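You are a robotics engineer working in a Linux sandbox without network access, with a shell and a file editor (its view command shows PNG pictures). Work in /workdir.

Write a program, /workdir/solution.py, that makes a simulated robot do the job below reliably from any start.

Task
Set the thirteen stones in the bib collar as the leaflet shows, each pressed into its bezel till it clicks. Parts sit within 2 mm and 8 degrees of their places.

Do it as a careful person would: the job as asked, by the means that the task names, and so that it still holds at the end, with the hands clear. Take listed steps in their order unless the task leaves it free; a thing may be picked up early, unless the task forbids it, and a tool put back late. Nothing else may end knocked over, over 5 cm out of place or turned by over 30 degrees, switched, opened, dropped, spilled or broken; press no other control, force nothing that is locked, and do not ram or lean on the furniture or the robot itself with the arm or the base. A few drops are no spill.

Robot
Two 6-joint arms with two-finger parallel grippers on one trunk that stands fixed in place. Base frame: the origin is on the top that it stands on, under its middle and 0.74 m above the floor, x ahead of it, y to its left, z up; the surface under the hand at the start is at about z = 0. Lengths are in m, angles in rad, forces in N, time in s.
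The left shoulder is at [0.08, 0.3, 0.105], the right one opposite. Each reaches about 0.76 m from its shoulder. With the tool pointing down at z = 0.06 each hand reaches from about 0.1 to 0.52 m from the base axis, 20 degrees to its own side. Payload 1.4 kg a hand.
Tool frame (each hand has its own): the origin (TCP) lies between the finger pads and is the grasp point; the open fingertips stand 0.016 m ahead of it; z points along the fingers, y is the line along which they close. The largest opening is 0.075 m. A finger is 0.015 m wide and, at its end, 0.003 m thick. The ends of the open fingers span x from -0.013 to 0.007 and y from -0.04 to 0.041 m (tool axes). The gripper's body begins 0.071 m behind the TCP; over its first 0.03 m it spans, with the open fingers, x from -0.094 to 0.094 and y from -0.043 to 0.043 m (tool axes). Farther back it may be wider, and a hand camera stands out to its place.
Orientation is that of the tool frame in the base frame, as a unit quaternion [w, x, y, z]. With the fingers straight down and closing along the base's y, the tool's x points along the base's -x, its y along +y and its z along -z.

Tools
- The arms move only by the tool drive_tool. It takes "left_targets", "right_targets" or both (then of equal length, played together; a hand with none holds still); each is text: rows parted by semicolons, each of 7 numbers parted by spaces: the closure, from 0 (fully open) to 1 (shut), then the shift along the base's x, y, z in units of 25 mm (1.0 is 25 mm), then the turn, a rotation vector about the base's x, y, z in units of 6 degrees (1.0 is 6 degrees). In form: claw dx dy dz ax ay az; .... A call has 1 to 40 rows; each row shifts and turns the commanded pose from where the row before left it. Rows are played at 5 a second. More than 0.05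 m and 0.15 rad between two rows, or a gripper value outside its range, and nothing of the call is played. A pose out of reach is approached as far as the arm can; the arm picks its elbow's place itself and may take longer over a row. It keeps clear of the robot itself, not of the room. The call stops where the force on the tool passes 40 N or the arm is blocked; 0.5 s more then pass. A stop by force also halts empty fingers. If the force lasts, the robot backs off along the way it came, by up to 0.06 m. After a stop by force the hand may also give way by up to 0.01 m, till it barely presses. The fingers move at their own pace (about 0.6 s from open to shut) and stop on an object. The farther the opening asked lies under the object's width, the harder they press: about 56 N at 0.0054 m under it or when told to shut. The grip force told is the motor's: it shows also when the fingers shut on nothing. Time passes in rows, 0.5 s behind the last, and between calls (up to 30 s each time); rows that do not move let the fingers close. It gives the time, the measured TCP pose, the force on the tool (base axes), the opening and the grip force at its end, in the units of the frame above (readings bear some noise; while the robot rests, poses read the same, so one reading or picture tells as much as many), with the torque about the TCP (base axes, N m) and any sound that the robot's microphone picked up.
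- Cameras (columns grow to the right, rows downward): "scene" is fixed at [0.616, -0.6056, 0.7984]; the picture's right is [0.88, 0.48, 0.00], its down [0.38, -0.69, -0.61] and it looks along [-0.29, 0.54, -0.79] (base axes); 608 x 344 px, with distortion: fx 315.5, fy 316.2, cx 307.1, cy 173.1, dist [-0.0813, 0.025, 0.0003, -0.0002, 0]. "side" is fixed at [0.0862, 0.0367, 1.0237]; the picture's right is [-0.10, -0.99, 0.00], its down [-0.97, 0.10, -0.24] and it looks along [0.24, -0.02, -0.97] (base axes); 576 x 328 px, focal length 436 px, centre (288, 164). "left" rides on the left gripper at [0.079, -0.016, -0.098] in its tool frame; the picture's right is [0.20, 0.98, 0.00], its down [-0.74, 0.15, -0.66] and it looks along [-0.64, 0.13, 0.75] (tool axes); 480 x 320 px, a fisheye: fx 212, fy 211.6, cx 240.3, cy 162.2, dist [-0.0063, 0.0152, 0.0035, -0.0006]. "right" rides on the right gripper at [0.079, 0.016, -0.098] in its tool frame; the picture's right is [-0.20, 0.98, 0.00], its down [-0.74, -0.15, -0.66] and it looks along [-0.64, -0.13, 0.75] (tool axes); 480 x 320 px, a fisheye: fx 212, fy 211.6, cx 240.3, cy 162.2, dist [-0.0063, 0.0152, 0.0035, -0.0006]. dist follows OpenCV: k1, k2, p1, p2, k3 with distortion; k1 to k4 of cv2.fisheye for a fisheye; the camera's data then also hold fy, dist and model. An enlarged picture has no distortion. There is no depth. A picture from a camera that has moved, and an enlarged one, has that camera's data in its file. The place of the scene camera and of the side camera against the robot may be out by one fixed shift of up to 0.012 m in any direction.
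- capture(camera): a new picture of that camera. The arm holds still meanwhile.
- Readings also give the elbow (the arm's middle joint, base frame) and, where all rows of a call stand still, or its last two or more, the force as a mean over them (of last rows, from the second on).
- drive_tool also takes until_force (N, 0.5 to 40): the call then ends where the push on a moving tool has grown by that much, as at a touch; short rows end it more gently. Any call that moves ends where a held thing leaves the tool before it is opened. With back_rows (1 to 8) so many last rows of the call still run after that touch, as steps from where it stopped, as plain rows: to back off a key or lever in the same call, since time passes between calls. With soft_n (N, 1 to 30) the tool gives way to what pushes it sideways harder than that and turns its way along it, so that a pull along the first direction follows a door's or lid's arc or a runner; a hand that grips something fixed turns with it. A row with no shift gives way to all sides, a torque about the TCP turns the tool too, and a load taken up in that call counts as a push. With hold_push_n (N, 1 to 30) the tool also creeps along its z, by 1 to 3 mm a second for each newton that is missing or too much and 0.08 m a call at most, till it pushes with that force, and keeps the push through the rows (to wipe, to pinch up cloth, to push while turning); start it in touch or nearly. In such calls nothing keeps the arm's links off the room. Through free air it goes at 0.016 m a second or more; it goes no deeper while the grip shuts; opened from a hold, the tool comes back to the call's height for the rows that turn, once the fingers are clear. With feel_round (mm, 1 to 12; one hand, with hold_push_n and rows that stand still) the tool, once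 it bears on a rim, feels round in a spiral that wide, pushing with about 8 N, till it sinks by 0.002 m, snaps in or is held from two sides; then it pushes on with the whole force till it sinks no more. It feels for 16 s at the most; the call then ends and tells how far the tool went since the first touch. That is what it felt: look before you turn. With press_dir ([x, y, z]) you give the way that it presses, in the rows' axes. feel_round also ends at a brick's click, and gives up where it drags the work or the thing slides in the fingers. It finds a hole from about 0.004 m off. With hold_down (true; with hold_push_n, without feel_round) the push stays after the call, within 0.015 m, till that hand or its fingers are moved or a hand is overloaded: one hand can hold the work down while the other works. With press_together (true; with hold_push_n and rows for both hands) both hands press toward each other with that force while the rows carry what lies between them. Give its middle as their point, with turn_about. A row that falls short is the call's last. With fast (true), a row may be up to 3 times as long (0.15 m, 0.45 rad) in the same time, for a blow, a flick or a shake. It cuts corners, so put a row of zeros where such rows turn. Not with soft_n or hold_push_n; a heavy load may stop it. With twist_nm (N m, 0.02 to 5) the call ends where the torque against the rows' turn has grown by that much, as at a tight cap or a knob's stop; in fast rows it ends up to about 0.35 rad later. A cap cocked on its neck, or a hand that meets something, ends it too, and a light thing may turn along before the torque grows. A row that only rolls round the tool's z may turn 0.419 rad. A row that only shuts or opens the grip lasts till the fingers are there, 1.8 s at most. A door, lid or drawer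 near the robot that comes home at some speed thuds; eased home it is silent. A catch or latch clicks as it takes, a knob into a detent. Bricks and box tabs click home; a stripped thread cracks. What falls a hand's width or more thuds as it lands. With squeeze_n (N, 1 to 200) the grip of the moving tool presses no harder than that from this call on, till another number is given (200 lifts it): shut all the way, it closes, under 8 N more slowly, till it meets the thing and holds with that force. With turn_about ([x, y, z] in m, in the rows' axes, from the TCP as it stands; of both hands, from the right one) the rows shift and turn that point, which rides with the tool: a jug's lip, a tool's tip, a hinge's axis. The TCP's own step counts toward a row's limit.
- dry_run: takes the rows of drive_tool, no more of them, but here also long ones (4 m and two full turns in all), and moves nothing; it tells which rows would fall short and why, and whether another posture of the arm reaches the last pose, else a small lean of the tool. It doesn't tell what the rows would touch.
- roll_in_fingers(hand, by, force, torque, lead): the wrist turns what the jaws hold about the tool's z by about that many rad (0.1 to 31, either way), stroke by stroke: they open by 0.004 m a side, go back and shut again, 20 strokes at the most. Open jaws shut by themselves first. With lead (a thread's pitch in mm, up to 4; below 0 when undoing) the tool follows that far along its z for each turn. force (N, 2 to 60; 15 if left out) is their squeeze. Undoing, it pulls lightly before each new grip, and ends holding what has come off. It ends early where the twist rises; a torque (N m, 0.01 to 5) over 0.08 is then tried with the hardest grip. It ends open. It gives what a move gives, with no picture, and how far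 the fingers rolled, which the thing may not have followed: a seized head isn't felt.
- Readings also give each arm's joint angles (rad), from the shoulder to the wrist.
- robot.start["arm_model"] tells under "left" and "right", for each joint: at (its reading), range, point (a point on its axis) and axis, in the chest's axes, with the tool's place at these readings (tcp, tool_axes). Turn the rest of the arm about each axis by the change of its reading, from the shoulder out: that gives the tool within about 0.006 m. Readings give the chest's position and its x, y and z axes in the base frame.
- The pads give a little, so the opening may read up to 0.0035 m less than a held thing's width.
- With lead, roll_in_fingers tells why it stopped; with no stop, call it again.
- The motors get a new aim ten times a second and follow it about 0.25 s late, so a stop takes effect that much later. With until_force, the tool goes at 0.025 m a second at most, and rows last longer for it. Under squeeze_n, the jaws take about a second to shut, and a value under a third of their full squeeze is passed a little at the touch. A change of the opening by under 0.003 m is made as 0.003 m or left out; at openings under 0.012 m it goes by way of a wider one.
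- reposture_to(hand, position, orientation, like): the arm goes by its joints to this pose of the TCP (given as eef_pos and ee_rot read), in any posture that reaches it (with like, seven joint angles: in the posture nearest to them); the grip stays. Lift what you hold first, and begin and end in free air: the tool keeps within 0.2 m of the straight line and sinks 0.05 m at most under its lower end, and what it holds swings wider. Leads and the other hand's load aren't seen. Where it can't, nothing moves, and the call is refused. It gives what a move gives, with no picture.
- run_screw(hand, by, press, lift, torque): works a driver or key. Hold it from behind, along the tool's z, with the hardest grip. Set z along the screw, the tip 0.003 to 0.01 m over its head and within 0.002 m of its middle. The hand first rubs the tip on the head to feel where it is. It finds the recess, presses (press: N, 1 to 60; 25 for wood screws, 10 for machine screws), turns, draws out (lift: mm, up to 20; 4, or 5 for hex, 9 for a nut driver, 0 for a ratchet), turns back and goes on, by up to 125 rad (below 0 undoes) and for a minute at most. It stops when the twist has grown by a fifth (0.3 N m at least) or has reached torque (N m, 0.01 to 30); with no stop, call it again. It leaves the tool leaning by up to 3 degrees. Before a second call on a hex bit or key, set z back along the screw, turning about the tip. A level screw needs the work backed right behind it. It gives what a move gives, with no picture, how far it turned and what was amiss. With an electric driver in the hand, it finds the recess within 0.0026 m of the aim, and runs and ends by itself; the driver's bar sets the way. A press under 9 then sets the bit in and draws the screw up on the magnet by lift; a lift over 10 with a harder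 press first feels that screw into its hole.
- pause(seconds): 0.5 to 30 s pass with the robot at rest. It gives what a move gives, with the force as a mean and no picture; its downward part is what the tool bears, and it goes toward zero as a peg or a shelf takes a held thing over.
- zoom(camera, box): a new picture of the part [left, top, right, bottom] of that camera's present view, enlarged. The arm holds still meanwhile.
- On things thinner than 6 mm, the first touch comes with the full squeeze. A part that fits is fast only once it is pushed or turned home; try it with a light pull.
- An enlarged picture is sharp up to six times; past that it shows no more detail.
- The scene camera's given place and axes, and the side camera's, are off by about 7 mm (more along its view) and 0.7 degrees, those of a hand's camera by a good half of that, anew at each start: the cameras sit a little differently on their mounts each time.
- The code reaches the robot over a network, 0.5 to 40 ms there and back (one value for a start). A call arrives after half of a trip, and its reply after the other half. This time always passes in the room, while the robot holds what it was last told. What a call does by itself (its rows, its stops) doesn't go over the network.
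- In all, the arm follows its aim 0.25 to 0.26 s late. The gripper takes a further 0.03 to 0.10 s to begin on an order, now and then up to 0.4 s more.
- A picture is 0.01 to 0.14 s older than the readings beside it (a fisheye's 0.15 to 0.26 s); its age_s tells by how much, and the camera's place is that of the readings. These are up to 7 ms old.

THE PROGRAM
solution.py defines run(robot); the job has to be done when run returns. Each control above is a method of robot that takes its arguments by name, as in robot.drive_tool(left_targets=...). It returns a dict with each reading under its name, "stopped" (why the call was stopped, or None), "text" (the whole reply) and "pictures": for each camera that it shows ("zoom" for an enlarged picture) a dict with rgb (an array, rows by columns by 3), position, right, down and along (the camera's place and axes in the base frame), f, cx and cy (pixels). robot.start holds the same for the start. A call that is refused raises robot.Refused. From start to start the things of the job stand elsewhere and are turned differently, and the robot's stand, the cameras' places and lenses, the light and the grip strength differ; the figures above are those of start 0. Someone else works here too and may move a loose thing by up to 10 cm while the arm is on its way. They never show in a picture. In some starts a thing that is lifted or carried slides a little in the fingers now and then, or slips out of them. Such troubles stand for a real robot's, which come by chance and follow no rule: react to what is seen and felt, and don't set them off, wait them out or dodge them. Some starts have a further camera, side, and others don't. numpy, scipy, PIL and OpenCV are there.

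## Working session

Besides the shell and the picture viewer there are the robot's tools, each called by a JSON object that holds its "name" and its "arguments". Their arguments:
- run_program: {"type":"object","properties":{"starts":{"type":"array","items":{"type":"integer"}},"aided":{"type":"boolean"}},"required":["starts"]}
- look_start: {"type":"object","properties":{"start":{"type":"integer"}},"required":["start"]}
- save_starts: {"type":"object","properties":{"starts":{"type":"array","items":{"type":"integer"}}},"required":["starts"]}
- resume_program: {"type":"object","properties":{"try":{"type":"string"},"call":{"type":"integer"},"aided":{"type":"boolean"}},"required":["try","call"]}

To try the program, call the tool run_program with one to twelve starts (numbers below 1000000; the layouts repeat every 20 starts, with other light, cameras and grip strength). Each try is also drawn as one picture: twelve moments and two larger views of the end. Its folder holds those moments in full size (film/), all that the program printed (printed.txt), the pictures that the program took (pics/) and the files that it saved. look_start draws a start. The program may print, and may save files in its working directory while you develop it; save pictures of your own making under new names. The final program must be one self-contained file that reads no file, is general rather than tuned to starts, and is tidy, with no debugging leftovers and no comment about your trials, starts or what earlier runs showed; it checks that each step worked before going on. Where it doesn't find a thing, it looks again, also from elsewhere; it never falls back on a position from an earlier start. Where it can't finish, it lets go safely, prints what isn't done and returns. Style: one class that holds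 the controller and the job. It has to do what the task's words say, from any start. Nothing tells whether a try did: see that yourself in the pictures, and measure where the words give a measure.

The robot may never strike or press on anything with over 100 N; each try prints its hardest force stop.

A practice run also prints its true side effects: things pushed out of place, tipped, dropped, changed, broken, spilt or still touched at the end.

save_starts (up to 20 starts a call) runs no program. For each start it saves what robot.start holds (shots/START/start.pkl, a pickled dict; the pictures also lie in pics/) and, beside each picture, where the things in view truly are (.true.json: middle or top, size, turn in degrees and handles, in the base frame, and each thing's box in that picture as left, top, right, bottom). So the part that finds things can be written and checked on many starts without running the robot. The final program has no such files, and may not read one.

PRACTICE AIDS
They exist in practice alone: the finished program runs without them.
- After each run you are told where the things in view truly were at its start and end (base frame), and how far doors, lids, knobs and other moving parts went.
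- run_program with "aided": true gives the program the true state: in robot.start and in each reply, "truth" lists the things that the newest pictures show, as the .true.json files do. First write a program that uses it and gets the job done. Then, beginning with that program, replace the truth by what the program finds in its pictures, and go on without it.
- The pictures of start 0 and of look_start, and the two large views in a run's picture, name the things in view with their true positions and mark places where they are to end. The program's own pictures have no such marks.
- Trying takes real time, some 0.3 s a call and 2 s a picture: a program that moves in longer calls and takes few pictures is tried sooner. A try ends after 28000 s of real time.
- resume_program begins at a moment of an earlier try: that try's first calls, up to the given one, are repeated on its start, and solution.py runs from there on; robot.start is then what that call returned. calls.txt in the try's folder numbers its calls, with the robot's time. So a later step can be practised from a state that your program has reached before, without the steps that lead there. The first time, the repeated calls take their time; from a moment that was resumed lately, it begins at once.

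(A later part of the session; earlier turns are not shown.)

View /workdir/tmp/m.png

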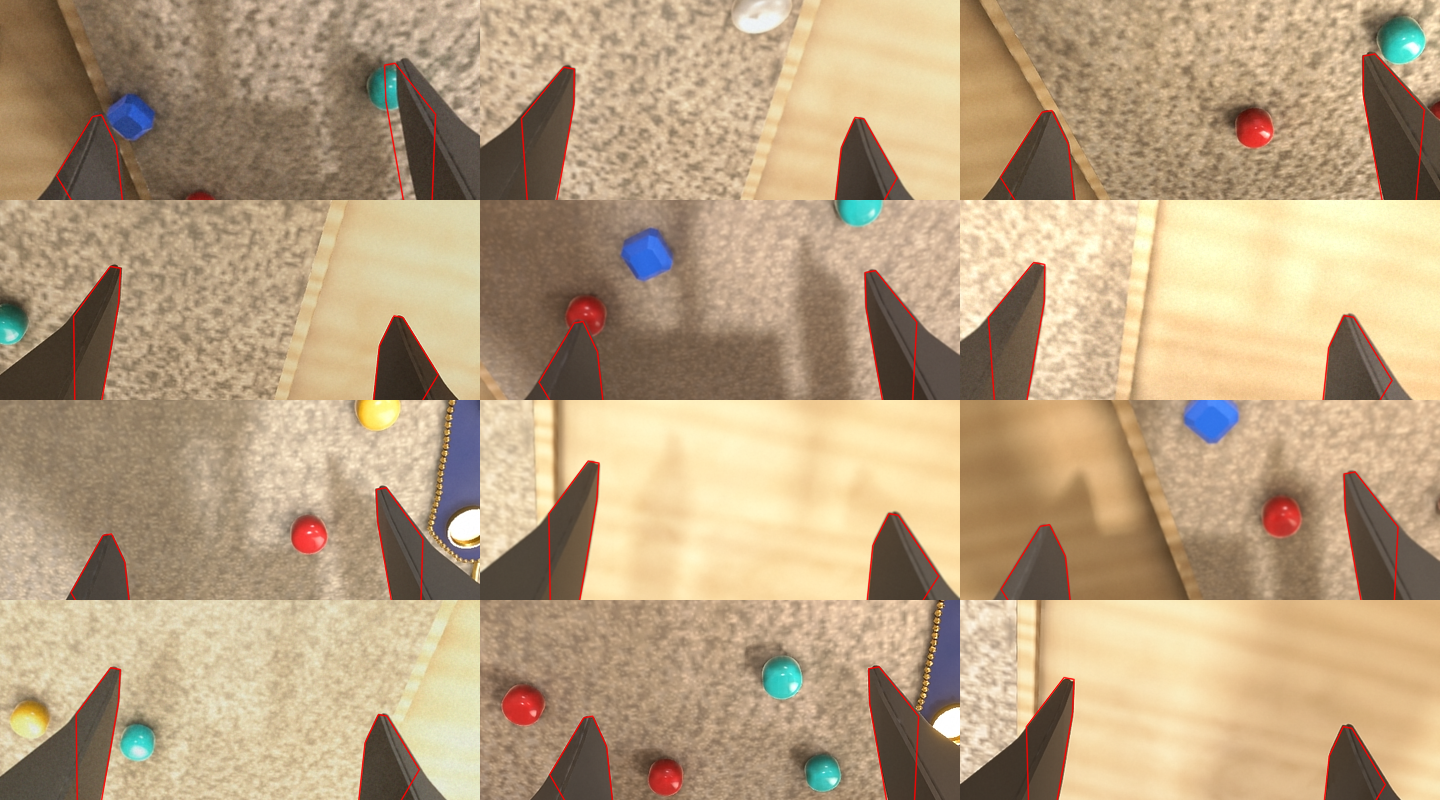

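```bash
cd /workdir; ls; wc -l src/* dev/*; ls runs
```

```text
dev
old
pics
runs
shots
solution.py
src
start0
tmp
  110 src/10_head.py
   44 src/20_parts.py
  141 src/25_arm.py
  130 src/30_pics.py
  112 src/40_collar.py
   96 dev/base.py
   25 dev/e1.py
   23 dev/e2.py
   29 dev/e3.py
   37 dev/e4.py
   58 dev/e5.py
   14 dev/e6.py
   25 dev/e7.py
   32 dev/e8.py
   14 dev/lib.py
  890 total
002_start1
003_start1
004_start0
005_start11
005_start2
005_start6
006_start6
007_start1
007_start10
007_start14
007_start17
007_start2
007_start3
008_start10
008_start17
008_start5
008_start6
009_start5
009_start7
010_start5
011_start1
011_start12
011_start9
012_start1
012_start9
```

```bash
cd /workdir; cat src/10_head.py src/20_parts.py src/25_arm.py
```

```text
"""Set the thirteen stones in the bib collar, in the order of the leaflet.

Both arms are first calibrated by their hand cameras, on their own fingertips and on the collar's
bezels. Each stone is then measured by its outline, turned face up or handed on if need be, brought
over its bezel by sight and pressed until the microphone hears it snap.
"""
from types import SimpleNamespace as Record

import cv2
import numpy as np
from numpy.linalg import inv, norm
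from scipy.optimize import least_squares
from scipy.spatial.transform import Rotation

MM = 0.001
DEG = np.pi / 180
UP = np.array([0.0, 0.0, 1.0])
LEVEL = np.array([1.0, 1.0, 0.0])


# ---------------------------------------------------------------- geometry

def turn(vectors):
    vectors = np.asarray(vectors, float)
    return Rotation.from_rotvec(vectors.reshape(-1, 3)).as_matrix().reshape(vectors.shape + (3,))


def turn_about(axis, angles):
    return turn(np.multiply.outer(angles, np.eye(3)["xyz".index(axis)]))


def turn_vector(rots):
    return Rotation.from_matrix(rots.reshape(-1, 3, 3)).as_rotvec().reshape(rots.shape[:-1])


def pose(rot=np.eye(3), pos=np.zeros(3)):
    rot, pos = np.asarray(rot, float), np.asarray(pos, float)
    result = np.zeros(np.broadcast_shapes(rot.shape[:-2], pos.shape[:-1]) + (4, 4))
    result[..., :3, :3], result[..., :3, 3], result[..., 3, 3] = rot, pos, 1
    return result


def rot_of(frames):
    return frames[..., :3, :3]


def pos_of(frames):
    return frames[..., :3, 3]


def yaw_of(frames):
    return np.arctan2(frames[..., 1, 0], frames[..., 0, 0])


def placed(frames, points):
    return points @ rot_of(frames).swapaxes(-1, -2) + frames[..., None, :3, 3]


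def nudged(frames, shift, twist=np.zeros(3)):
    """Frames shifted, and turned about their own origins, along the outer axes."""
    return pose(turn(twist) @ rot_of(frames), pos_of(frames) + shift)


def gap(a, b):
    """The shift and twist that nudge frames a onto frames b."""
    twist = turn_vector(rot_of(b) @ rot_of(a).swapaxes(-1, -2))
    return np.concatenate([pos_of(b) - pos_of(a), twist], -1)


def tool_rot(yaw, tilt):
    """Fingers down with the camera behind them; a positive tilt lowers the camera's side."""
    return turn_about("z", yaw) @ turn_about("y", np.pi - tilt)


def unit(v):
    return v / (norm(v, axis=-1, keepdims=True) + 1e-12)


def circle(angles):
    return np.stack([np.cos(angles), np.sin(angles)], -1)


def lifted(points, z):
    return np.c_[points, np.broadcast_to(z, len(points))]


def combinations(*values):
    return [grid.ravel() for grid in np.meshgrid(*values, indexing="ij")]


def along_outline(corners, count):
    """Evenly spread points on an anticlockwise polygon and its outward normals there.

    Columns after the first two are carried along."""
    edges = np.roll(corners, -1, 0) - corners
    lengths = norm(edges[:, :2], axis=1) + 1e-12
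    ends = np.cumsum(lengths)
    at = (np.arange(count) + 0.5) * ends[-1] / count
    i = np.searchsorted(ends, at)
    ways = edges[i] / lengths[i, None]
    return corners[i] + edges[i] - ways * (ends[i] - at)[:, None], np.c_[ways[:, 1], -ways[:, 0]]


def grown(corners, by):
    """An anticlockwise polygon with every side moved outward."""
    ways = unit(np.roll(corners, -1, 0) - corners)
    after = np.c_[ways[:, 1], -ways[:, 0]]
    before = np.roll(after, 1, 0)
    return corners + by * (before + after) / (1 + (before * after).sum(1))[:, None]


# ---------------------------------------------------------------- the parts
# Collar frame: origin on the table under the middle of the neck ring, x from the bib to the ring.

MAT_Z = 12 * MM
BEZEL_Z = 19 * MM
BEZEL_WALL = 2.1 * MM

OUTLINES = {
    "round": 8 * MM * circle(np.arange(32) * np.pi / 16),
    "oval": MM * circle(np.arange(32) * np.pi / 16) * [11.5, 8.0],
    "square": MM * np.array([(8, -5.7), (8, 5.7), (5.7, 8), (-5.7, 8),
                             (-8, 5.7), (-8, -5.7), (-5.7, -8), (5.7, -8)]),
    "hexagon": 11.2 * MM * circle((30 + 60 * np.arange(6)) * DEG),
    "drop": MM * np.vstack([[(17.6, -1.2), (17.6, 1.2)], 10.5 * circle(np.linspace(57, 303, 23) * DEG)]),
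}


def bezel(shape, colour, radius, angle):
    at = radius * MM * np.array([-np.cos(angle * DEG), np.sin(angle * DEG)])
    return Record(shape=shape, colour=colour, at=at, rim=grown(OUTLINES[shape], BEZEL_WALL) + at)


LEAFLET_STEPS = [
    [bezel("round", "teal", 82, a) for a in (-66, -22, 22, 66)],
    [bezel("round", "yellow", 82, 0)] + [bezel("round", "red", 82, a) for a in (-44, 44)],
    [bezel("square", "blue", 113, a) for a in (-34, 34)],
    [bezel("oval", "white", 116, a) for a in (-17, 17)],
    [bezel("drop", "green", 149.4, 0), bezel("hexagon", "purple", 112, 0)],
]
BEZELS = [b for step in LEAFLET_STEPS for b in step]
for _number, _bezel in enumerate(BEZELS):
    _bezel.number = _number
BIB_SIDE = MM * np.array([(-14, 70), (-31, 89), (-57, 87.5), (-100, 83), (-163, 12), (-169, 0)])
BIB = np.vstack([BIB_SIDE, BIB_SIDE[-2::-1] * [1, -1], 65.5 * MM * circle(np.linspace(258, 102, 15) * DEG)])

BIB_MIDDLE = np.array([-0.1, 0.0, BEZEL_Z])

# Board frame: origin on the table under its middle, x toward the leaflet, which leans back behind it.
BOARD = np.array([(0.15, -0.34), (0.15, 0.34), (-0.15, 0.34), (-0.15, -0.34)])
BOARD_UNDER_COLLAR = pose(pos=[-0.0605, 0, 0])
LEAFLET_FOOT = 0.16
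LEAFLET_SLOPE = 1.7


# ---------------------------------------------------------------- the arms

FULL_OPENING = 75 * MM
TIP_Z = 16 * MM
STIFFNESS = np.array([80.0, 80.0, 80.0, 10.0, 10.0, 10.0])
DEAD_BAND = DEG * np.array([0.2, 0.58, 0.43, 0.26, 0.3, 0.27])
SAG = DEG * np.array([0.0, -0.13, -0.12, 0.08, 0.0, 0.0])
CALIBRATION_SPREAD = np.r_[DEG * np.array([0.5, 1.0, 1.0, 4.0, 2.5, 3.0]), [0.03] * 3,
                           DEG * np.array([0.5, 0.8, 3.0]), [0.3 * DEG] * 3]


def read_pose(reply, side):
    w, x, y, z = reply[side + "_ee_rot"]
    return pose(Rotation.from_quat([x, y, z, w]).as_matrix(), reply[side + "_eef_pos"])


def new_arm(start, side):
    """An arm's chain of joints, its camera, and room for their calibration."""
    model = start["arm_model"][side]
    used = norm(model["axis"], axis=1) > 0.5
    chest = pose(np.transpose(start["chest axes"]), start["chest position"])
    tool = pose(Rotation.from_matrix(np.transpose(model["tool_axes"])).as_matrix(), model["tcp"])
    lens = as_view(start["pictures"][side])
    mount = inv(read_pose(start, side)) @ lens.pose
    points = placed(chest, np.array(model["point"])[used])
    return Record(side=side, inward=-np.sign(points[0, 1]), used=used, points=points,
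                  axes=unit(np.array(model["axis"])[used] @ rot_of(chest).T), tool=chest @ tool,
                  start=np.array(model["at"])[used], limits=np.array(model["range"])[used],
                  lens=lens, told_mount=mount, mount=mount, errors=np.zeros(15), sightings=[],
                  command=read_pose(start, side), opening=FULL_OPENING)


def chain(arm, joints):
    """Tool poses and Jacobians as the motors have them."""
    rots = turn(arm.axes * (joints - arm.start)[..., None])
    links = pose(rots, arm.points - (rots @ arm.points[..., None])[..., 0])
    frame, frames = np.eye(4), []
    for i in range(6):
        frame = frame @ links[..., i, :, :]
        frames.append(frame)
    frames = np.stack(frames, -3)
    tool = frame @ arm.tool
    axes = (rot_of(frames) @ arm.axes[..., None])[..., 0]
    levers = pos_of(tool)[..., None, :] - placed(frames, arm.points[:, None])[..., 0, :]
    return tool, np.concatenate([np.cross(axes, levers), axes], -1).swapaxes(-1, -2)


def base_error(arm, errors):
    rot = turn(errors[9:12])
    return pose(rot, arm.points[0] - rot @ arm.points[0] + errors[6:9])


def tool_pose(arm, joints, errors=None):
    """Where the tool truly is at these joint readings."""
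    errors = arm.errors if errors is None else errors
    return base_error(arm, errors) @ chain(arm, joints + errors[:6])[0]


def camera_mount(arm, errors=None):
    """The camera's true pose on the tool; a turn of the mount leaves the fingertips where they are seen."""
    twist = turn((arm.errors if errors is None else errors)[12:])
    return pose(twist, TIP_Z * (UP - twist @ UP)) @ arm.mount


def solve_chain(arm, goals, joints, low, high, rounds=14):
    """Joint angles for the goals; at a joint's end the place is kept and the tool leans."""
    weights = np.array([1, 1, 1, 0.03, 0.03, 0.03])
    for _ in range(rounds):
        tool, jacobian = chain(arm, joints)
        miss, jacobian = (gap(tool, goals) * weights)[..., None], jacobian * weights[:, None]
        for _ in range(2):
            back = jacobian.swapaxes(-1, -2)
            step = np.linalg.solve(back @ jacobian + 1e-6 * np.eye(6), back @ miss)[..., 0]
            stuck = ((joints <= low) & (step < 0)) | ((joints >= high) & (step > 0))
            jacobian = jacobian * ~stuck[..., None, :]
        joints = np.clip(joints + step * 0.5 / np.maximum(0.5, np.abs(step).max(-1, keepdims=True)), low, high)
    return joints


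def joints_read(arm, told, near):
    return solve_chain(arm, told, near, -np.inf, np.inf, 4)


def joints_for(arm, goals, near=None):
    """Joint readings that truly bring the tool to the goals, and whether they reach them."""
    offsets = arm.errors[:6]
    low = arm.limits[:, 0] + np.maximum(offsets, 0) + 2.5 * DEG
    high = arm.limits[:, 1] + np.minimum(offsets, 0) - 2.5 * DEG
    if near is None:
        outward = pos_of(goals) - arm.points[0]
        bearing = np.arctan2(outward[..., 1], outward[..., 0])
        roll = (np.arctan2(-goals[..., 0, 1], goals[..., 1, 1]) - bearing + np.pi) % (2 * np.pi) - np.pi
        near = (arm.start + np.multiply.outer(bearing * arm.axes[0, 2] - arm.start[0], np.eye(6)[0])
                + np.multiply.outer(roll * np.sign(arm.axes[5, 2]) - arm.start[5], np.eye(6)[5]))
    joints = solve_chain(arm, inv(base_error(arm, arm.errors)) @ goals, np.clip(near, low, high), low, high)
    miss = gap(tool_pose(arm, joints - offsets), goals)
    return joints - offsets, (norm(miss[..., :3], axis=-1) < 0.5 * MM) & (norm(miss[..., 3:], axis=-1) < 0.7 * DEG)


def calibrate(arm):
    """Fit the joints' zeros, the base's place and the mount's turn to sightings of the collar.

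    Gives each sighting's misfit in millimetres."""
    joints, cameras = map(np.array, zip(*arm.sightings))
    tools = cameras @ inv(arm.mount)

    def misses(errors):
        seen = tool_pose(arm, joints, errors) @ camera_mount(arm, errors) @ inv(arm.mount)
        return gap(seen, tools) / ([0.7 * MM, 0.7 * MM, 0.5 * MM] + [0.17 * DEG] * 3)

    def misfit(errors):
        miss = misses(errors).ravel()
        return np.r_[miss / (1 + (miss / 3)**2)**0.25, errors / CALIBRATION_SPREAD]
    arm.errors = least_squares(misfit, arm.errors, x_scale=CALIBRATION_SPREAD).x
    return 0.7 * norm(misses(arm.errors)[:, :3], axis=1)


def finger(z_top):
    """Corners of a finger's end up to a height, with y measured outward from its pad."""
    thickness = np.interp(z_top, [-7, 16], [6.2, 2.6])
    back = np.interp(z_top, [-7, 16], [-26, -5])
    return MM * np.array([(x, y, z) for z, t, xs in ((16, 2.6, (6, -5)), (z_top, thickness, (6.3, back)))
                          for x in xs for y in (0, t)])


def both_fingers(points, opening):
    return [(points + [0, opening / 2, 0]) * [1, side, 1] for side in (1, -1)]


def gripper_points(opening):
    """Points on the underside of the fingers and of the gripper's body and camera."""
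    z, across, out = combinations(np.r_[16:-8:-2, -8:-44:-5], np.linspace(0, 1, 7), [0, 0.5, 1])
    back = np.interp(z, [-44, -37, -23, 16], [-100, -70, -42, -5])
    thickness = np.interp(z, [-44, -7, 16], [22, 6.2, 2.6])
    fingers = np.vstack(both_fingers(MM * np.c_[6 + (back - 6) * across, thickness * out, z], opening))
    rail = np.transpose(combinations(np.linspace(-105, 15, 9), np.linspace(-55, 55, 9), [-62]))
    motor = np.transpose(combinations([-110, -90], [-30, 0, 30], [-90, -130, -170]))
    camera = [(x, y, z) for x, z in ((68, -100), (85, -92), (96, -109)) for y in np.linspace(-30, 30, 7)]
    return fingers, MM * np.vstack([rail, motor, camera])
```

```bash
cd /workdir; cat src/30_pics.py src/40_collar.py; cat dev/lib.py; cat tmp/c1.py
```

```text
# ---------------------------------------------------------------- pictures

def as_view(picture):
    axes = np.array([picture["right"], picture["down"], picture["along"]]).T
    return Record(rgb=np.asarray(picture["rgb"], np.float32), model=picture.get("model"),
                  pose=pose(Rotation.from_matrix(axes).as_matrix(), picture["position"]),
                  focal=np.array([picture["f"], picture.get("fy", picture["f"])], float),
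                  centre=np.array([picture["cx"], picture["cy"]], float),
                  dist=np.array(picture.get("dist", np.zeros(4)), float))


def posed(view, camera):
    return Record(**{**vars(view), "pose": camera})


def project(view, points):
    local = (points - pos_of(view.pose)) @ rot_of(view.pose)
    k = view.dist
    if view.model == "fisheye":
        off = np.hypot(local[..., :1], local[..., 1:2]) + 1e-12
        t = np.arctan2(off, local[..., 2:])
        flat = local[..., :2] / off * t * (1 + k[0] * t**2 + k[1] * t**4 + k[2] * t**6 + k[3] * t**8)
    else:
        flat = local[..., :2] / np.maximum(local[..., 2:], 1e-4)
        if view.model:
            r2 = np.minimum((flat**2).sum(-1, keepdims=True), 4.0)
            flat = flat * (1 + k[0] * r2 + k[1] * r2**2)
    return flat * view.focal + view.centre


def sample(image, pixels):
    """Image values at pixel places; NaN outside the picture."""
    at = np.clip(pixels, -1e4, 1e4).astype(np.float32)
    return cv2.remap(image, at[..., 0], at[..., 1], cv2.INTER_LINEAR, borderValue=(np.nan,) * 4)


def blurred(image, sigma):
    return cv2.GaussianBlur(image, (0, 0), sigma)


def blueness(rgb):
    return np.log((rgb[..., 2] + 8) / (rgb[..., 0] + 8))


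def hull_mask(shape, outlines):
    """One over the convex hull of each set of pixels, zero elsewhere."""
    mask = np.zeros(shape[:2], np.uint8)
    for pixels in outlines:
        hull = cv2.convexHull(np.round(16 * np.clip(pixels, -1e4, 1e4)).astype(np.int32))
        cv2.fillConvexPoly(mask, hull, 255, cv2.LINE_AA, 4)
    return mask.astype(np.float32) / 255


def without(view, solids):
    """The view with NaN where these convex solids hide it."""
    hidden = hull_mask(view.rgb.shape, [project(view, points) for points in solids]) > 0
    return Record(**{**vars(view), "rgb": np.where(hidden[..., None], np.float32(np.nan), view.rgb)})


def peak_offsets(scores, places, heights):
    """Where in each row the score is best, refined on the heights, and the height there."""
    k = np.clip(scores.argmax(1), 1, len(places) - 2)
    rows = np.arange(len(scores))
    a, b, c = heights[rows, k - 1], heights[rows, k], heights[rows, k + 1]
    shift = np.clip(0.5 * (a - c) / np.minimum(a - 2 * b + c, -1e-6), -1, 1)
    return places[k] + shift * (places[1] - places[0]), b


def best_match(scores):
    """Row and column, between whole cells, of the highest score."""
    i, j = np.unravel_index(scores.argmax(), scores.shape)
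    lines = scores[None, :, j], scores[None, i]
    return np.array([peak_offsets(line, np.arange(line.size), line)[0][0] for line in lines])


def plane_grid(x_range, y_range, cell, z):
    xs, ys = np.arange(*x_range, cell), np.arange(*y_range, cell)
    return np.stack([*np.meshgrid(xs, ys, indexing="ij"), np.full((len(xs), len(ys)), z)], -1)


def painted(grid, polygons):
    """A mask over a plane grid, from (polygon, value) pairs."""
    cell = grid[1, 0, 0] - grid[0, 0, 0]
    mask = np.zeros(grid.shape[:2], np.uint8)
    for polygon, value in polygons:
        corners = np.round((polygon - grid[0, 0, :2])[:, ::-1] / cell * 16).astype(np.int32)
        cv2.fillPoly(mask, [corners], 255 * value, cv2.LINE_AA, 4)
    return mask.astype(np.float32) / 255


def plane_blueness(view, grid):
    plane = sample(blueness(blurred(view.rgb, 0.7)), project(view, grid))
    seen = np.isfinite(plane)
    if seen.sum() < 100:
        return np.zeros_like(plane)
    return np.clip(np.where(seen, plane - np.median(plane[seen]), 0), -0.5, 0.9).astype(np.float32)


def finger_cover(opening):
    """Convex solids, in the tool frame, that cover the fingers and the gripper's body with some margin."""
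    stem = np.array([(x, y, z) for z, t, xs in ((-7, 6.2, (7, -26)), (-44, 24, (9, -100)), (-70, 30, (9, -100)))
                     for x in xs for y in (0, t)])
    margin = 0.7 * MM * np.transpose(combinations([-1, 1], [-1, 1], [-1, 1]))
    parts = [(part[:, None] + margin).reshape(-1, 3) for part in (finger(-7), MM * stem)]
    body = MM * np.transpose(combinations([-105, 15], [-60, 60], [-62, -75]))
    return [solid for part in parts for solid in both_fingers(part, opening)] + [body]


def fit_fingertips(view, opening):
    """The camera's pose on the tool, from where it sees the open fingertips; None if they don't show."""
    darkness = -np.log(blurred(view.rgb.mean(2), 0.7) + 30)
    tips = np.vstack(both_fingers(MM * np.array([[6, 1.3, 16]]), opening))
    for reach in (45, 8, 4):
        drawn = hull_mask(darkness.shape, [project(view, f) for f in both_fingers(finger(-7), opening)])
        found = project(view, tips)
        for tip in found:
            u, v = np.round(tip).astype(int)
            wide = 2 * reach + 41
            scores = cv2.matchTemplate(cv2.getRectSubPix(darkness, (wide, wide), (int(u), int(v + 10))),
                                       blurred(cv2.getRectSubPix(drawn, (41, 41), (int(u), int(v + 10))), 1.0),
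                                       cv2.TM_CCOEFF_NORMED)
            if scores.max() < 0.75:
                return None
            tip += best_match(scores)[::-1] - reach
        fit = least_squares(lambda x: (project(posed(view, nudged(view.pose, x)), tips) - found).ravel(),
                            np.zeros(3), x_scale=MM)
        view = posed(view, nudged(view.pose, fit.x))
    return view.pose if np.abs(fit.fun).max() < 4 else None


# ---------------------------------------------------------------- seeing the collar

def collar_pattern(grid, yaw=0.0):
    rot = turn_about("z", yaw)[:2, :2]
    return painted(grid, [(BIB @ rot.T, 1)] + [(b.rim @ rot.T, 0) for b in BEZELS])


def search_collar(view):
    """How well, and at what pose, the collar matches best anywhere before the robot."""
    cell = 3 * MM
    grid = plane_grid((-0.05, 0.85), (-0.6, 0.6), cell, BEZEL_Z)
    plane = plane_blueness(view, grid)
    patch = plane_grid((-0.12, 0.12), (-0.12, 0.12), cell, 0)
    blank = cv2.blur(plane**2, patch.shape[:2], anchor=(0, 0)) < 0.005
    best = (-1.0, None)
    for yaw in np.arange(-180, 180, 5) * DEG:
        rot = turn_about("z", yaw)
        middle = rot @ BIB_MIDDLE
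        scores = cv2.matchTemplate(plane, blurred(collar_pattern(patch + middle, yaw), 0.7), cv2.TM_CCOEFF_NORMED)
        scores[blank[:len(scores), :scores.shape[1]]] = 0
        i, j = np.unravel_index(scores.argmax(), scores.shape)
        if scores[i, j] > best[0]:
            best = (scores[i, j], pose(rot, (grid[i, j] - patch[0, 0] - middle) * LEVEL))
    return best


def shifted_view(view, x):
    return posed(view, nudged(view.pose, x[:3], x[3:]))


def rough_collar_fit(view, slack):
    """Correct a camera pose (collar frame) that is out by up to some centimetres."""
    cell, pad, half, near = 1 * MM, 45, 18, 9
    grid = plane_grid((-0.235, 0.055), (-0.155, 0.155), cell, BEZEL_Z)
    plane = plane_blueness(view, grid)
    pattern = blurred(collar_pattern(grid), 1.0)
    scores = cv2.matchTemplate(plane, pattern[pad:-pad, pad:-pad], cv2.TM_CCOEFF_NORMED)
    shift = np.round(best_match(scores)).astype(int) - pad
    start = np.r_[-shift * cell, 0, 0, 0, 0]
    places, pixels = [], []
    for b in BEZELS:
        i, j = np.round((b.at - grid[0, 0, :2]) / cell).astype(int)
        u, v = i + shift[0] - near, j + shift[1] - near
        window = plane[max(u - half, 0):u + half + 2 * near + 1, max(v - half, 0):v + half + 2 * near + 1]
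        if window.shape != (2 * (half + near) + 1,) * 2:
            continue
        scores = cv2.matchTemplate(window, pattern[i - half:i + half + 1, j - half:j + half + 1], cv2.TM_CCOEFF_NORMED)
        if scores.max() > 0.55:
            places.append(grid[i, j])
            pixels.append(project(view, grid[u, v] + np.r_[best_match(scores) * cell, 0]))
    if len(places) < 3:
        return shifted_view(view, start)
    places, pixels = np.array(places), np.array(pixels)
    scale = view.focal[0] * MM / norm(places - pos_of(view.pose), axis=1)[:, None]

    def misfit(x):
        miss = (project(shifted_view(view, x), places) - pixels) / scale
        return np.r_[(miss / (1 + miss**2)**0.25).ravel(), x / slack]
    return shifted_view(view, least_squares(misfit, start, x_scale=0.02).x)


def image_normals(view, points, normals):
    """Pixel places of points on a level outline, and the unit directions across it, outward."""
    pixels = project(view, points)
    ways = unit(project(view, points + 0.1 * MM * np.cross(UP, normals)) - pixels)
    across = np.c_[-ways[:, 1], ways[:, 0]]
    return pixels, across * np.sign(((project(view, points + 0.1 * MM * normals) - pixels) * across).sum(1))[:, None]


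def fine_collar_fit(view, expected, slack, filled):
    """Fit a camera pose (collar frame) to the bezels' rims; gives it and the share of rim points found."""
    points, normals = map(np.vstack, zip(*(along_outline(b.rim, 36) for b in BEZELS)))
    facing = (unit(pos_of(view.pose)[:2] - points) * normals).sum(1)
    usable = ~np.repeat([b.number in filled for b in BEZELS], 36) | (facing > 0.1)
    points, normals = lifted(points[usable], BEZEL_Z), lifted(normals[usable], 0)
    rgb = blurred(view.rgb, 0.7)
    cloth = sample(rgb, project(view, points + 3 * MM * normals)[None])[0]
    cloth = cloth[np.isfinite(cloth).all(1)]
    if len(cloth) < 30:
        return view.pose, 0.0
    ratio = np.percentile(cloth[:, :2].mean(1) / (cloth[:, 2] + 1), 35)
    gold = rgb[..., :2].mean(2) - ratio * rgb[..., 2]
    x, view = gap(expected, view.pose), posed(view, expected)
    for reach in (3.0, 1.5, 0.8, 0.5):
        now = shifted_view(view, x)
        pixels, across = image_normals(now, points, normals)
        per_mm = norm(project(now, points + MM * now.pose[:3, 0]) - pixels, axis=1)
        step = np.maximum(0.1 * per_mm, 0.5)
        span = int(np.clip(reach * np.median(per_mm / step), 3, 30))
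        places = np.arange(-span - 3, span + 10)
        profile = sample(gold, pixels[:, None] + (across * step[:, None])[:, None] * places[:, None])
        inside = np.isfinite(profile).all(1)
        profile = np.nan_to_num(profile)
        drop = np.maximum(profile[:, 1:-11] - profile[:, 5:-7], 0)
        beyond = np.maximum(profile[:, 8:-4], profile[:, 12:]).clip(0)
        score = drop / (drop + 30) - 0.8 * beyond / (beyond + 30)
        around = np.abs(np.arange(2 * span + 1) - score.argmax(1)[:, None]) <= 2
        offsets, _ = peak_offsets(np.where(around, drop, -1), places[3:-9], drop)
        good = inside & (score.max(1) > 0.15)
        if good.sum() < 25:
            return now.pose, 0.0
        targets = pixels + across * (offsets * step)[:, None]

        def misfit(y):
            miss = ((project(shifted_view(view, y), points[good]) - targets[good]) * across[good]).sum(1)
            miss = miss / (3 * reach * step[good])
            return np.r_[np.sign(miss) * np.sqrt(np.log1p(miss**2)), y / slack]
        result = least_squares(misfit, x, x_scale=0.02, max_nfev=12)
        x = result.x
    return shifted_view(view, x).pose, (np.abs(result.fun[:-6]) < 1.0).sum() / max(inside.sum(), 60)

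import glob as _g, pickle, sys, time, json
for _f in sorted(_g.glob('/workdir/src/[1-8]*.py')): exec(compile(open(_f).read(),_f,'exec'))
np.set_printoptions(precision=3,suppress=True,linewidth=200)
def true_collar(T):
    t=[t for t in T if t['name']=='bib collar'][0]; A=turn_about('z',(t['yaw']+90)*DEG); return pose(A,np.array(t['centre'])*[1,1,0]+A@[.0475,0,0])
def start(s): return pickle.load(open(f'/workdir/shots/{s}/start.pkl','rb'))
def montage(ims,cols,size=None,fn='/workdir/tmp/m.png'):
    if size: ims=[cv2.resize(i,(size,size*i.shape[0]//i.shape[1]),interpolation=cv2.INTER_AREA) for i in ims]
    ims=list(ims)
    while len(ims)%cols: ims.append(ims[0]*0)
    cv2.imwrite(fn,np.vstack([np.hstack(ims[i:i+cols]) for i in range(0,len(ims),cols)])[...,::-1])
def u8(v): return np.nan_to_num(v.rgb).astype(np.uint8).copy()
def poly(im,px,c,closed=True): cv2.polylines(im,[np.round(np.clip(px,-1e4,1e4)*16).astype(np.int32)],closed,c,1,cv2.LINE_AA,4)
def text(im,t,y=14,s=.5): cv2.putText(im,t,(3,y),0,s,(0,0,0),3); cv2.putText(im,t,(3,y),0,s,(255,255,0),1)
exec(open('/workdir/dev/lib.py').read())
for s in (5,6,10,17):
    L=pickle.load(open(f'runs/008_start{s}/log.pkl','rb')); st=start(s)
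    for h in('right','left'):
        arm=new_arm(st,h); E=[e for e in L if e['h']==h]
        e=E[0]; v=as_view(e['pic']); t=time.time()
        m=fit_fingertips(posed(v,arm.told_mount),e['read'][h+'_width']); arm.mount=m
        C=true_collar(st['truth'] if 'truth' in st else e['truth']) if 0 else true_collar(E[5]['truth']); sh=[]
        for e in E:
            if e['tag']!='collar': continue
            v=as_view(e['pic']); q=joints_read(arm,v.pose@inv(arm.told_mount),np.array(e['read'][h+'_joint angles'])[arm.used])
            T=tool_pose(arm,q); v=posed(v,T@camera_mount(arm)); v=without(v,[placed(T,x) for x in finger_cover(0)])
            v=posed(v,inv(C)@v.pose); slack=np.r_[[.03]*3,[.07]*3]
            cam,share=fine_collar_fit(rough_collar_fit(v,slack),v.pose,slack,[]); sh.append(share)
            if share>.6: arm.sightings.append((q,C@cam)); miss=calibrate(arm)
        print(s,h,'mount',(pos_of(m)-pos_of(arm.told_mount))*1000,np.round(sh,1)); print('   ',np.degrees(arm.errors[:6]).round(1),arm.errors[6:9]*1000,np.degrees(arm.errors[9:]).round(2),'miss %.2f %.2f'%(np.median(miss),miss.max()),'%.1fs'%(time.time()-t))
t=time.time(); x,y,yaw=combinations(np.linspace(.1,.55,10),np.linspace(-.1,.5,10),np.arange(0,360,30)*DEG); q,ok=joints_for(arm,pose(tool_rot(yaw,0.),np.c_[x,y,x*0+.035])); print(len(ok),ok.mean(),time.time()-t); print(arm.limits,arm.axes,arm.start)
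```

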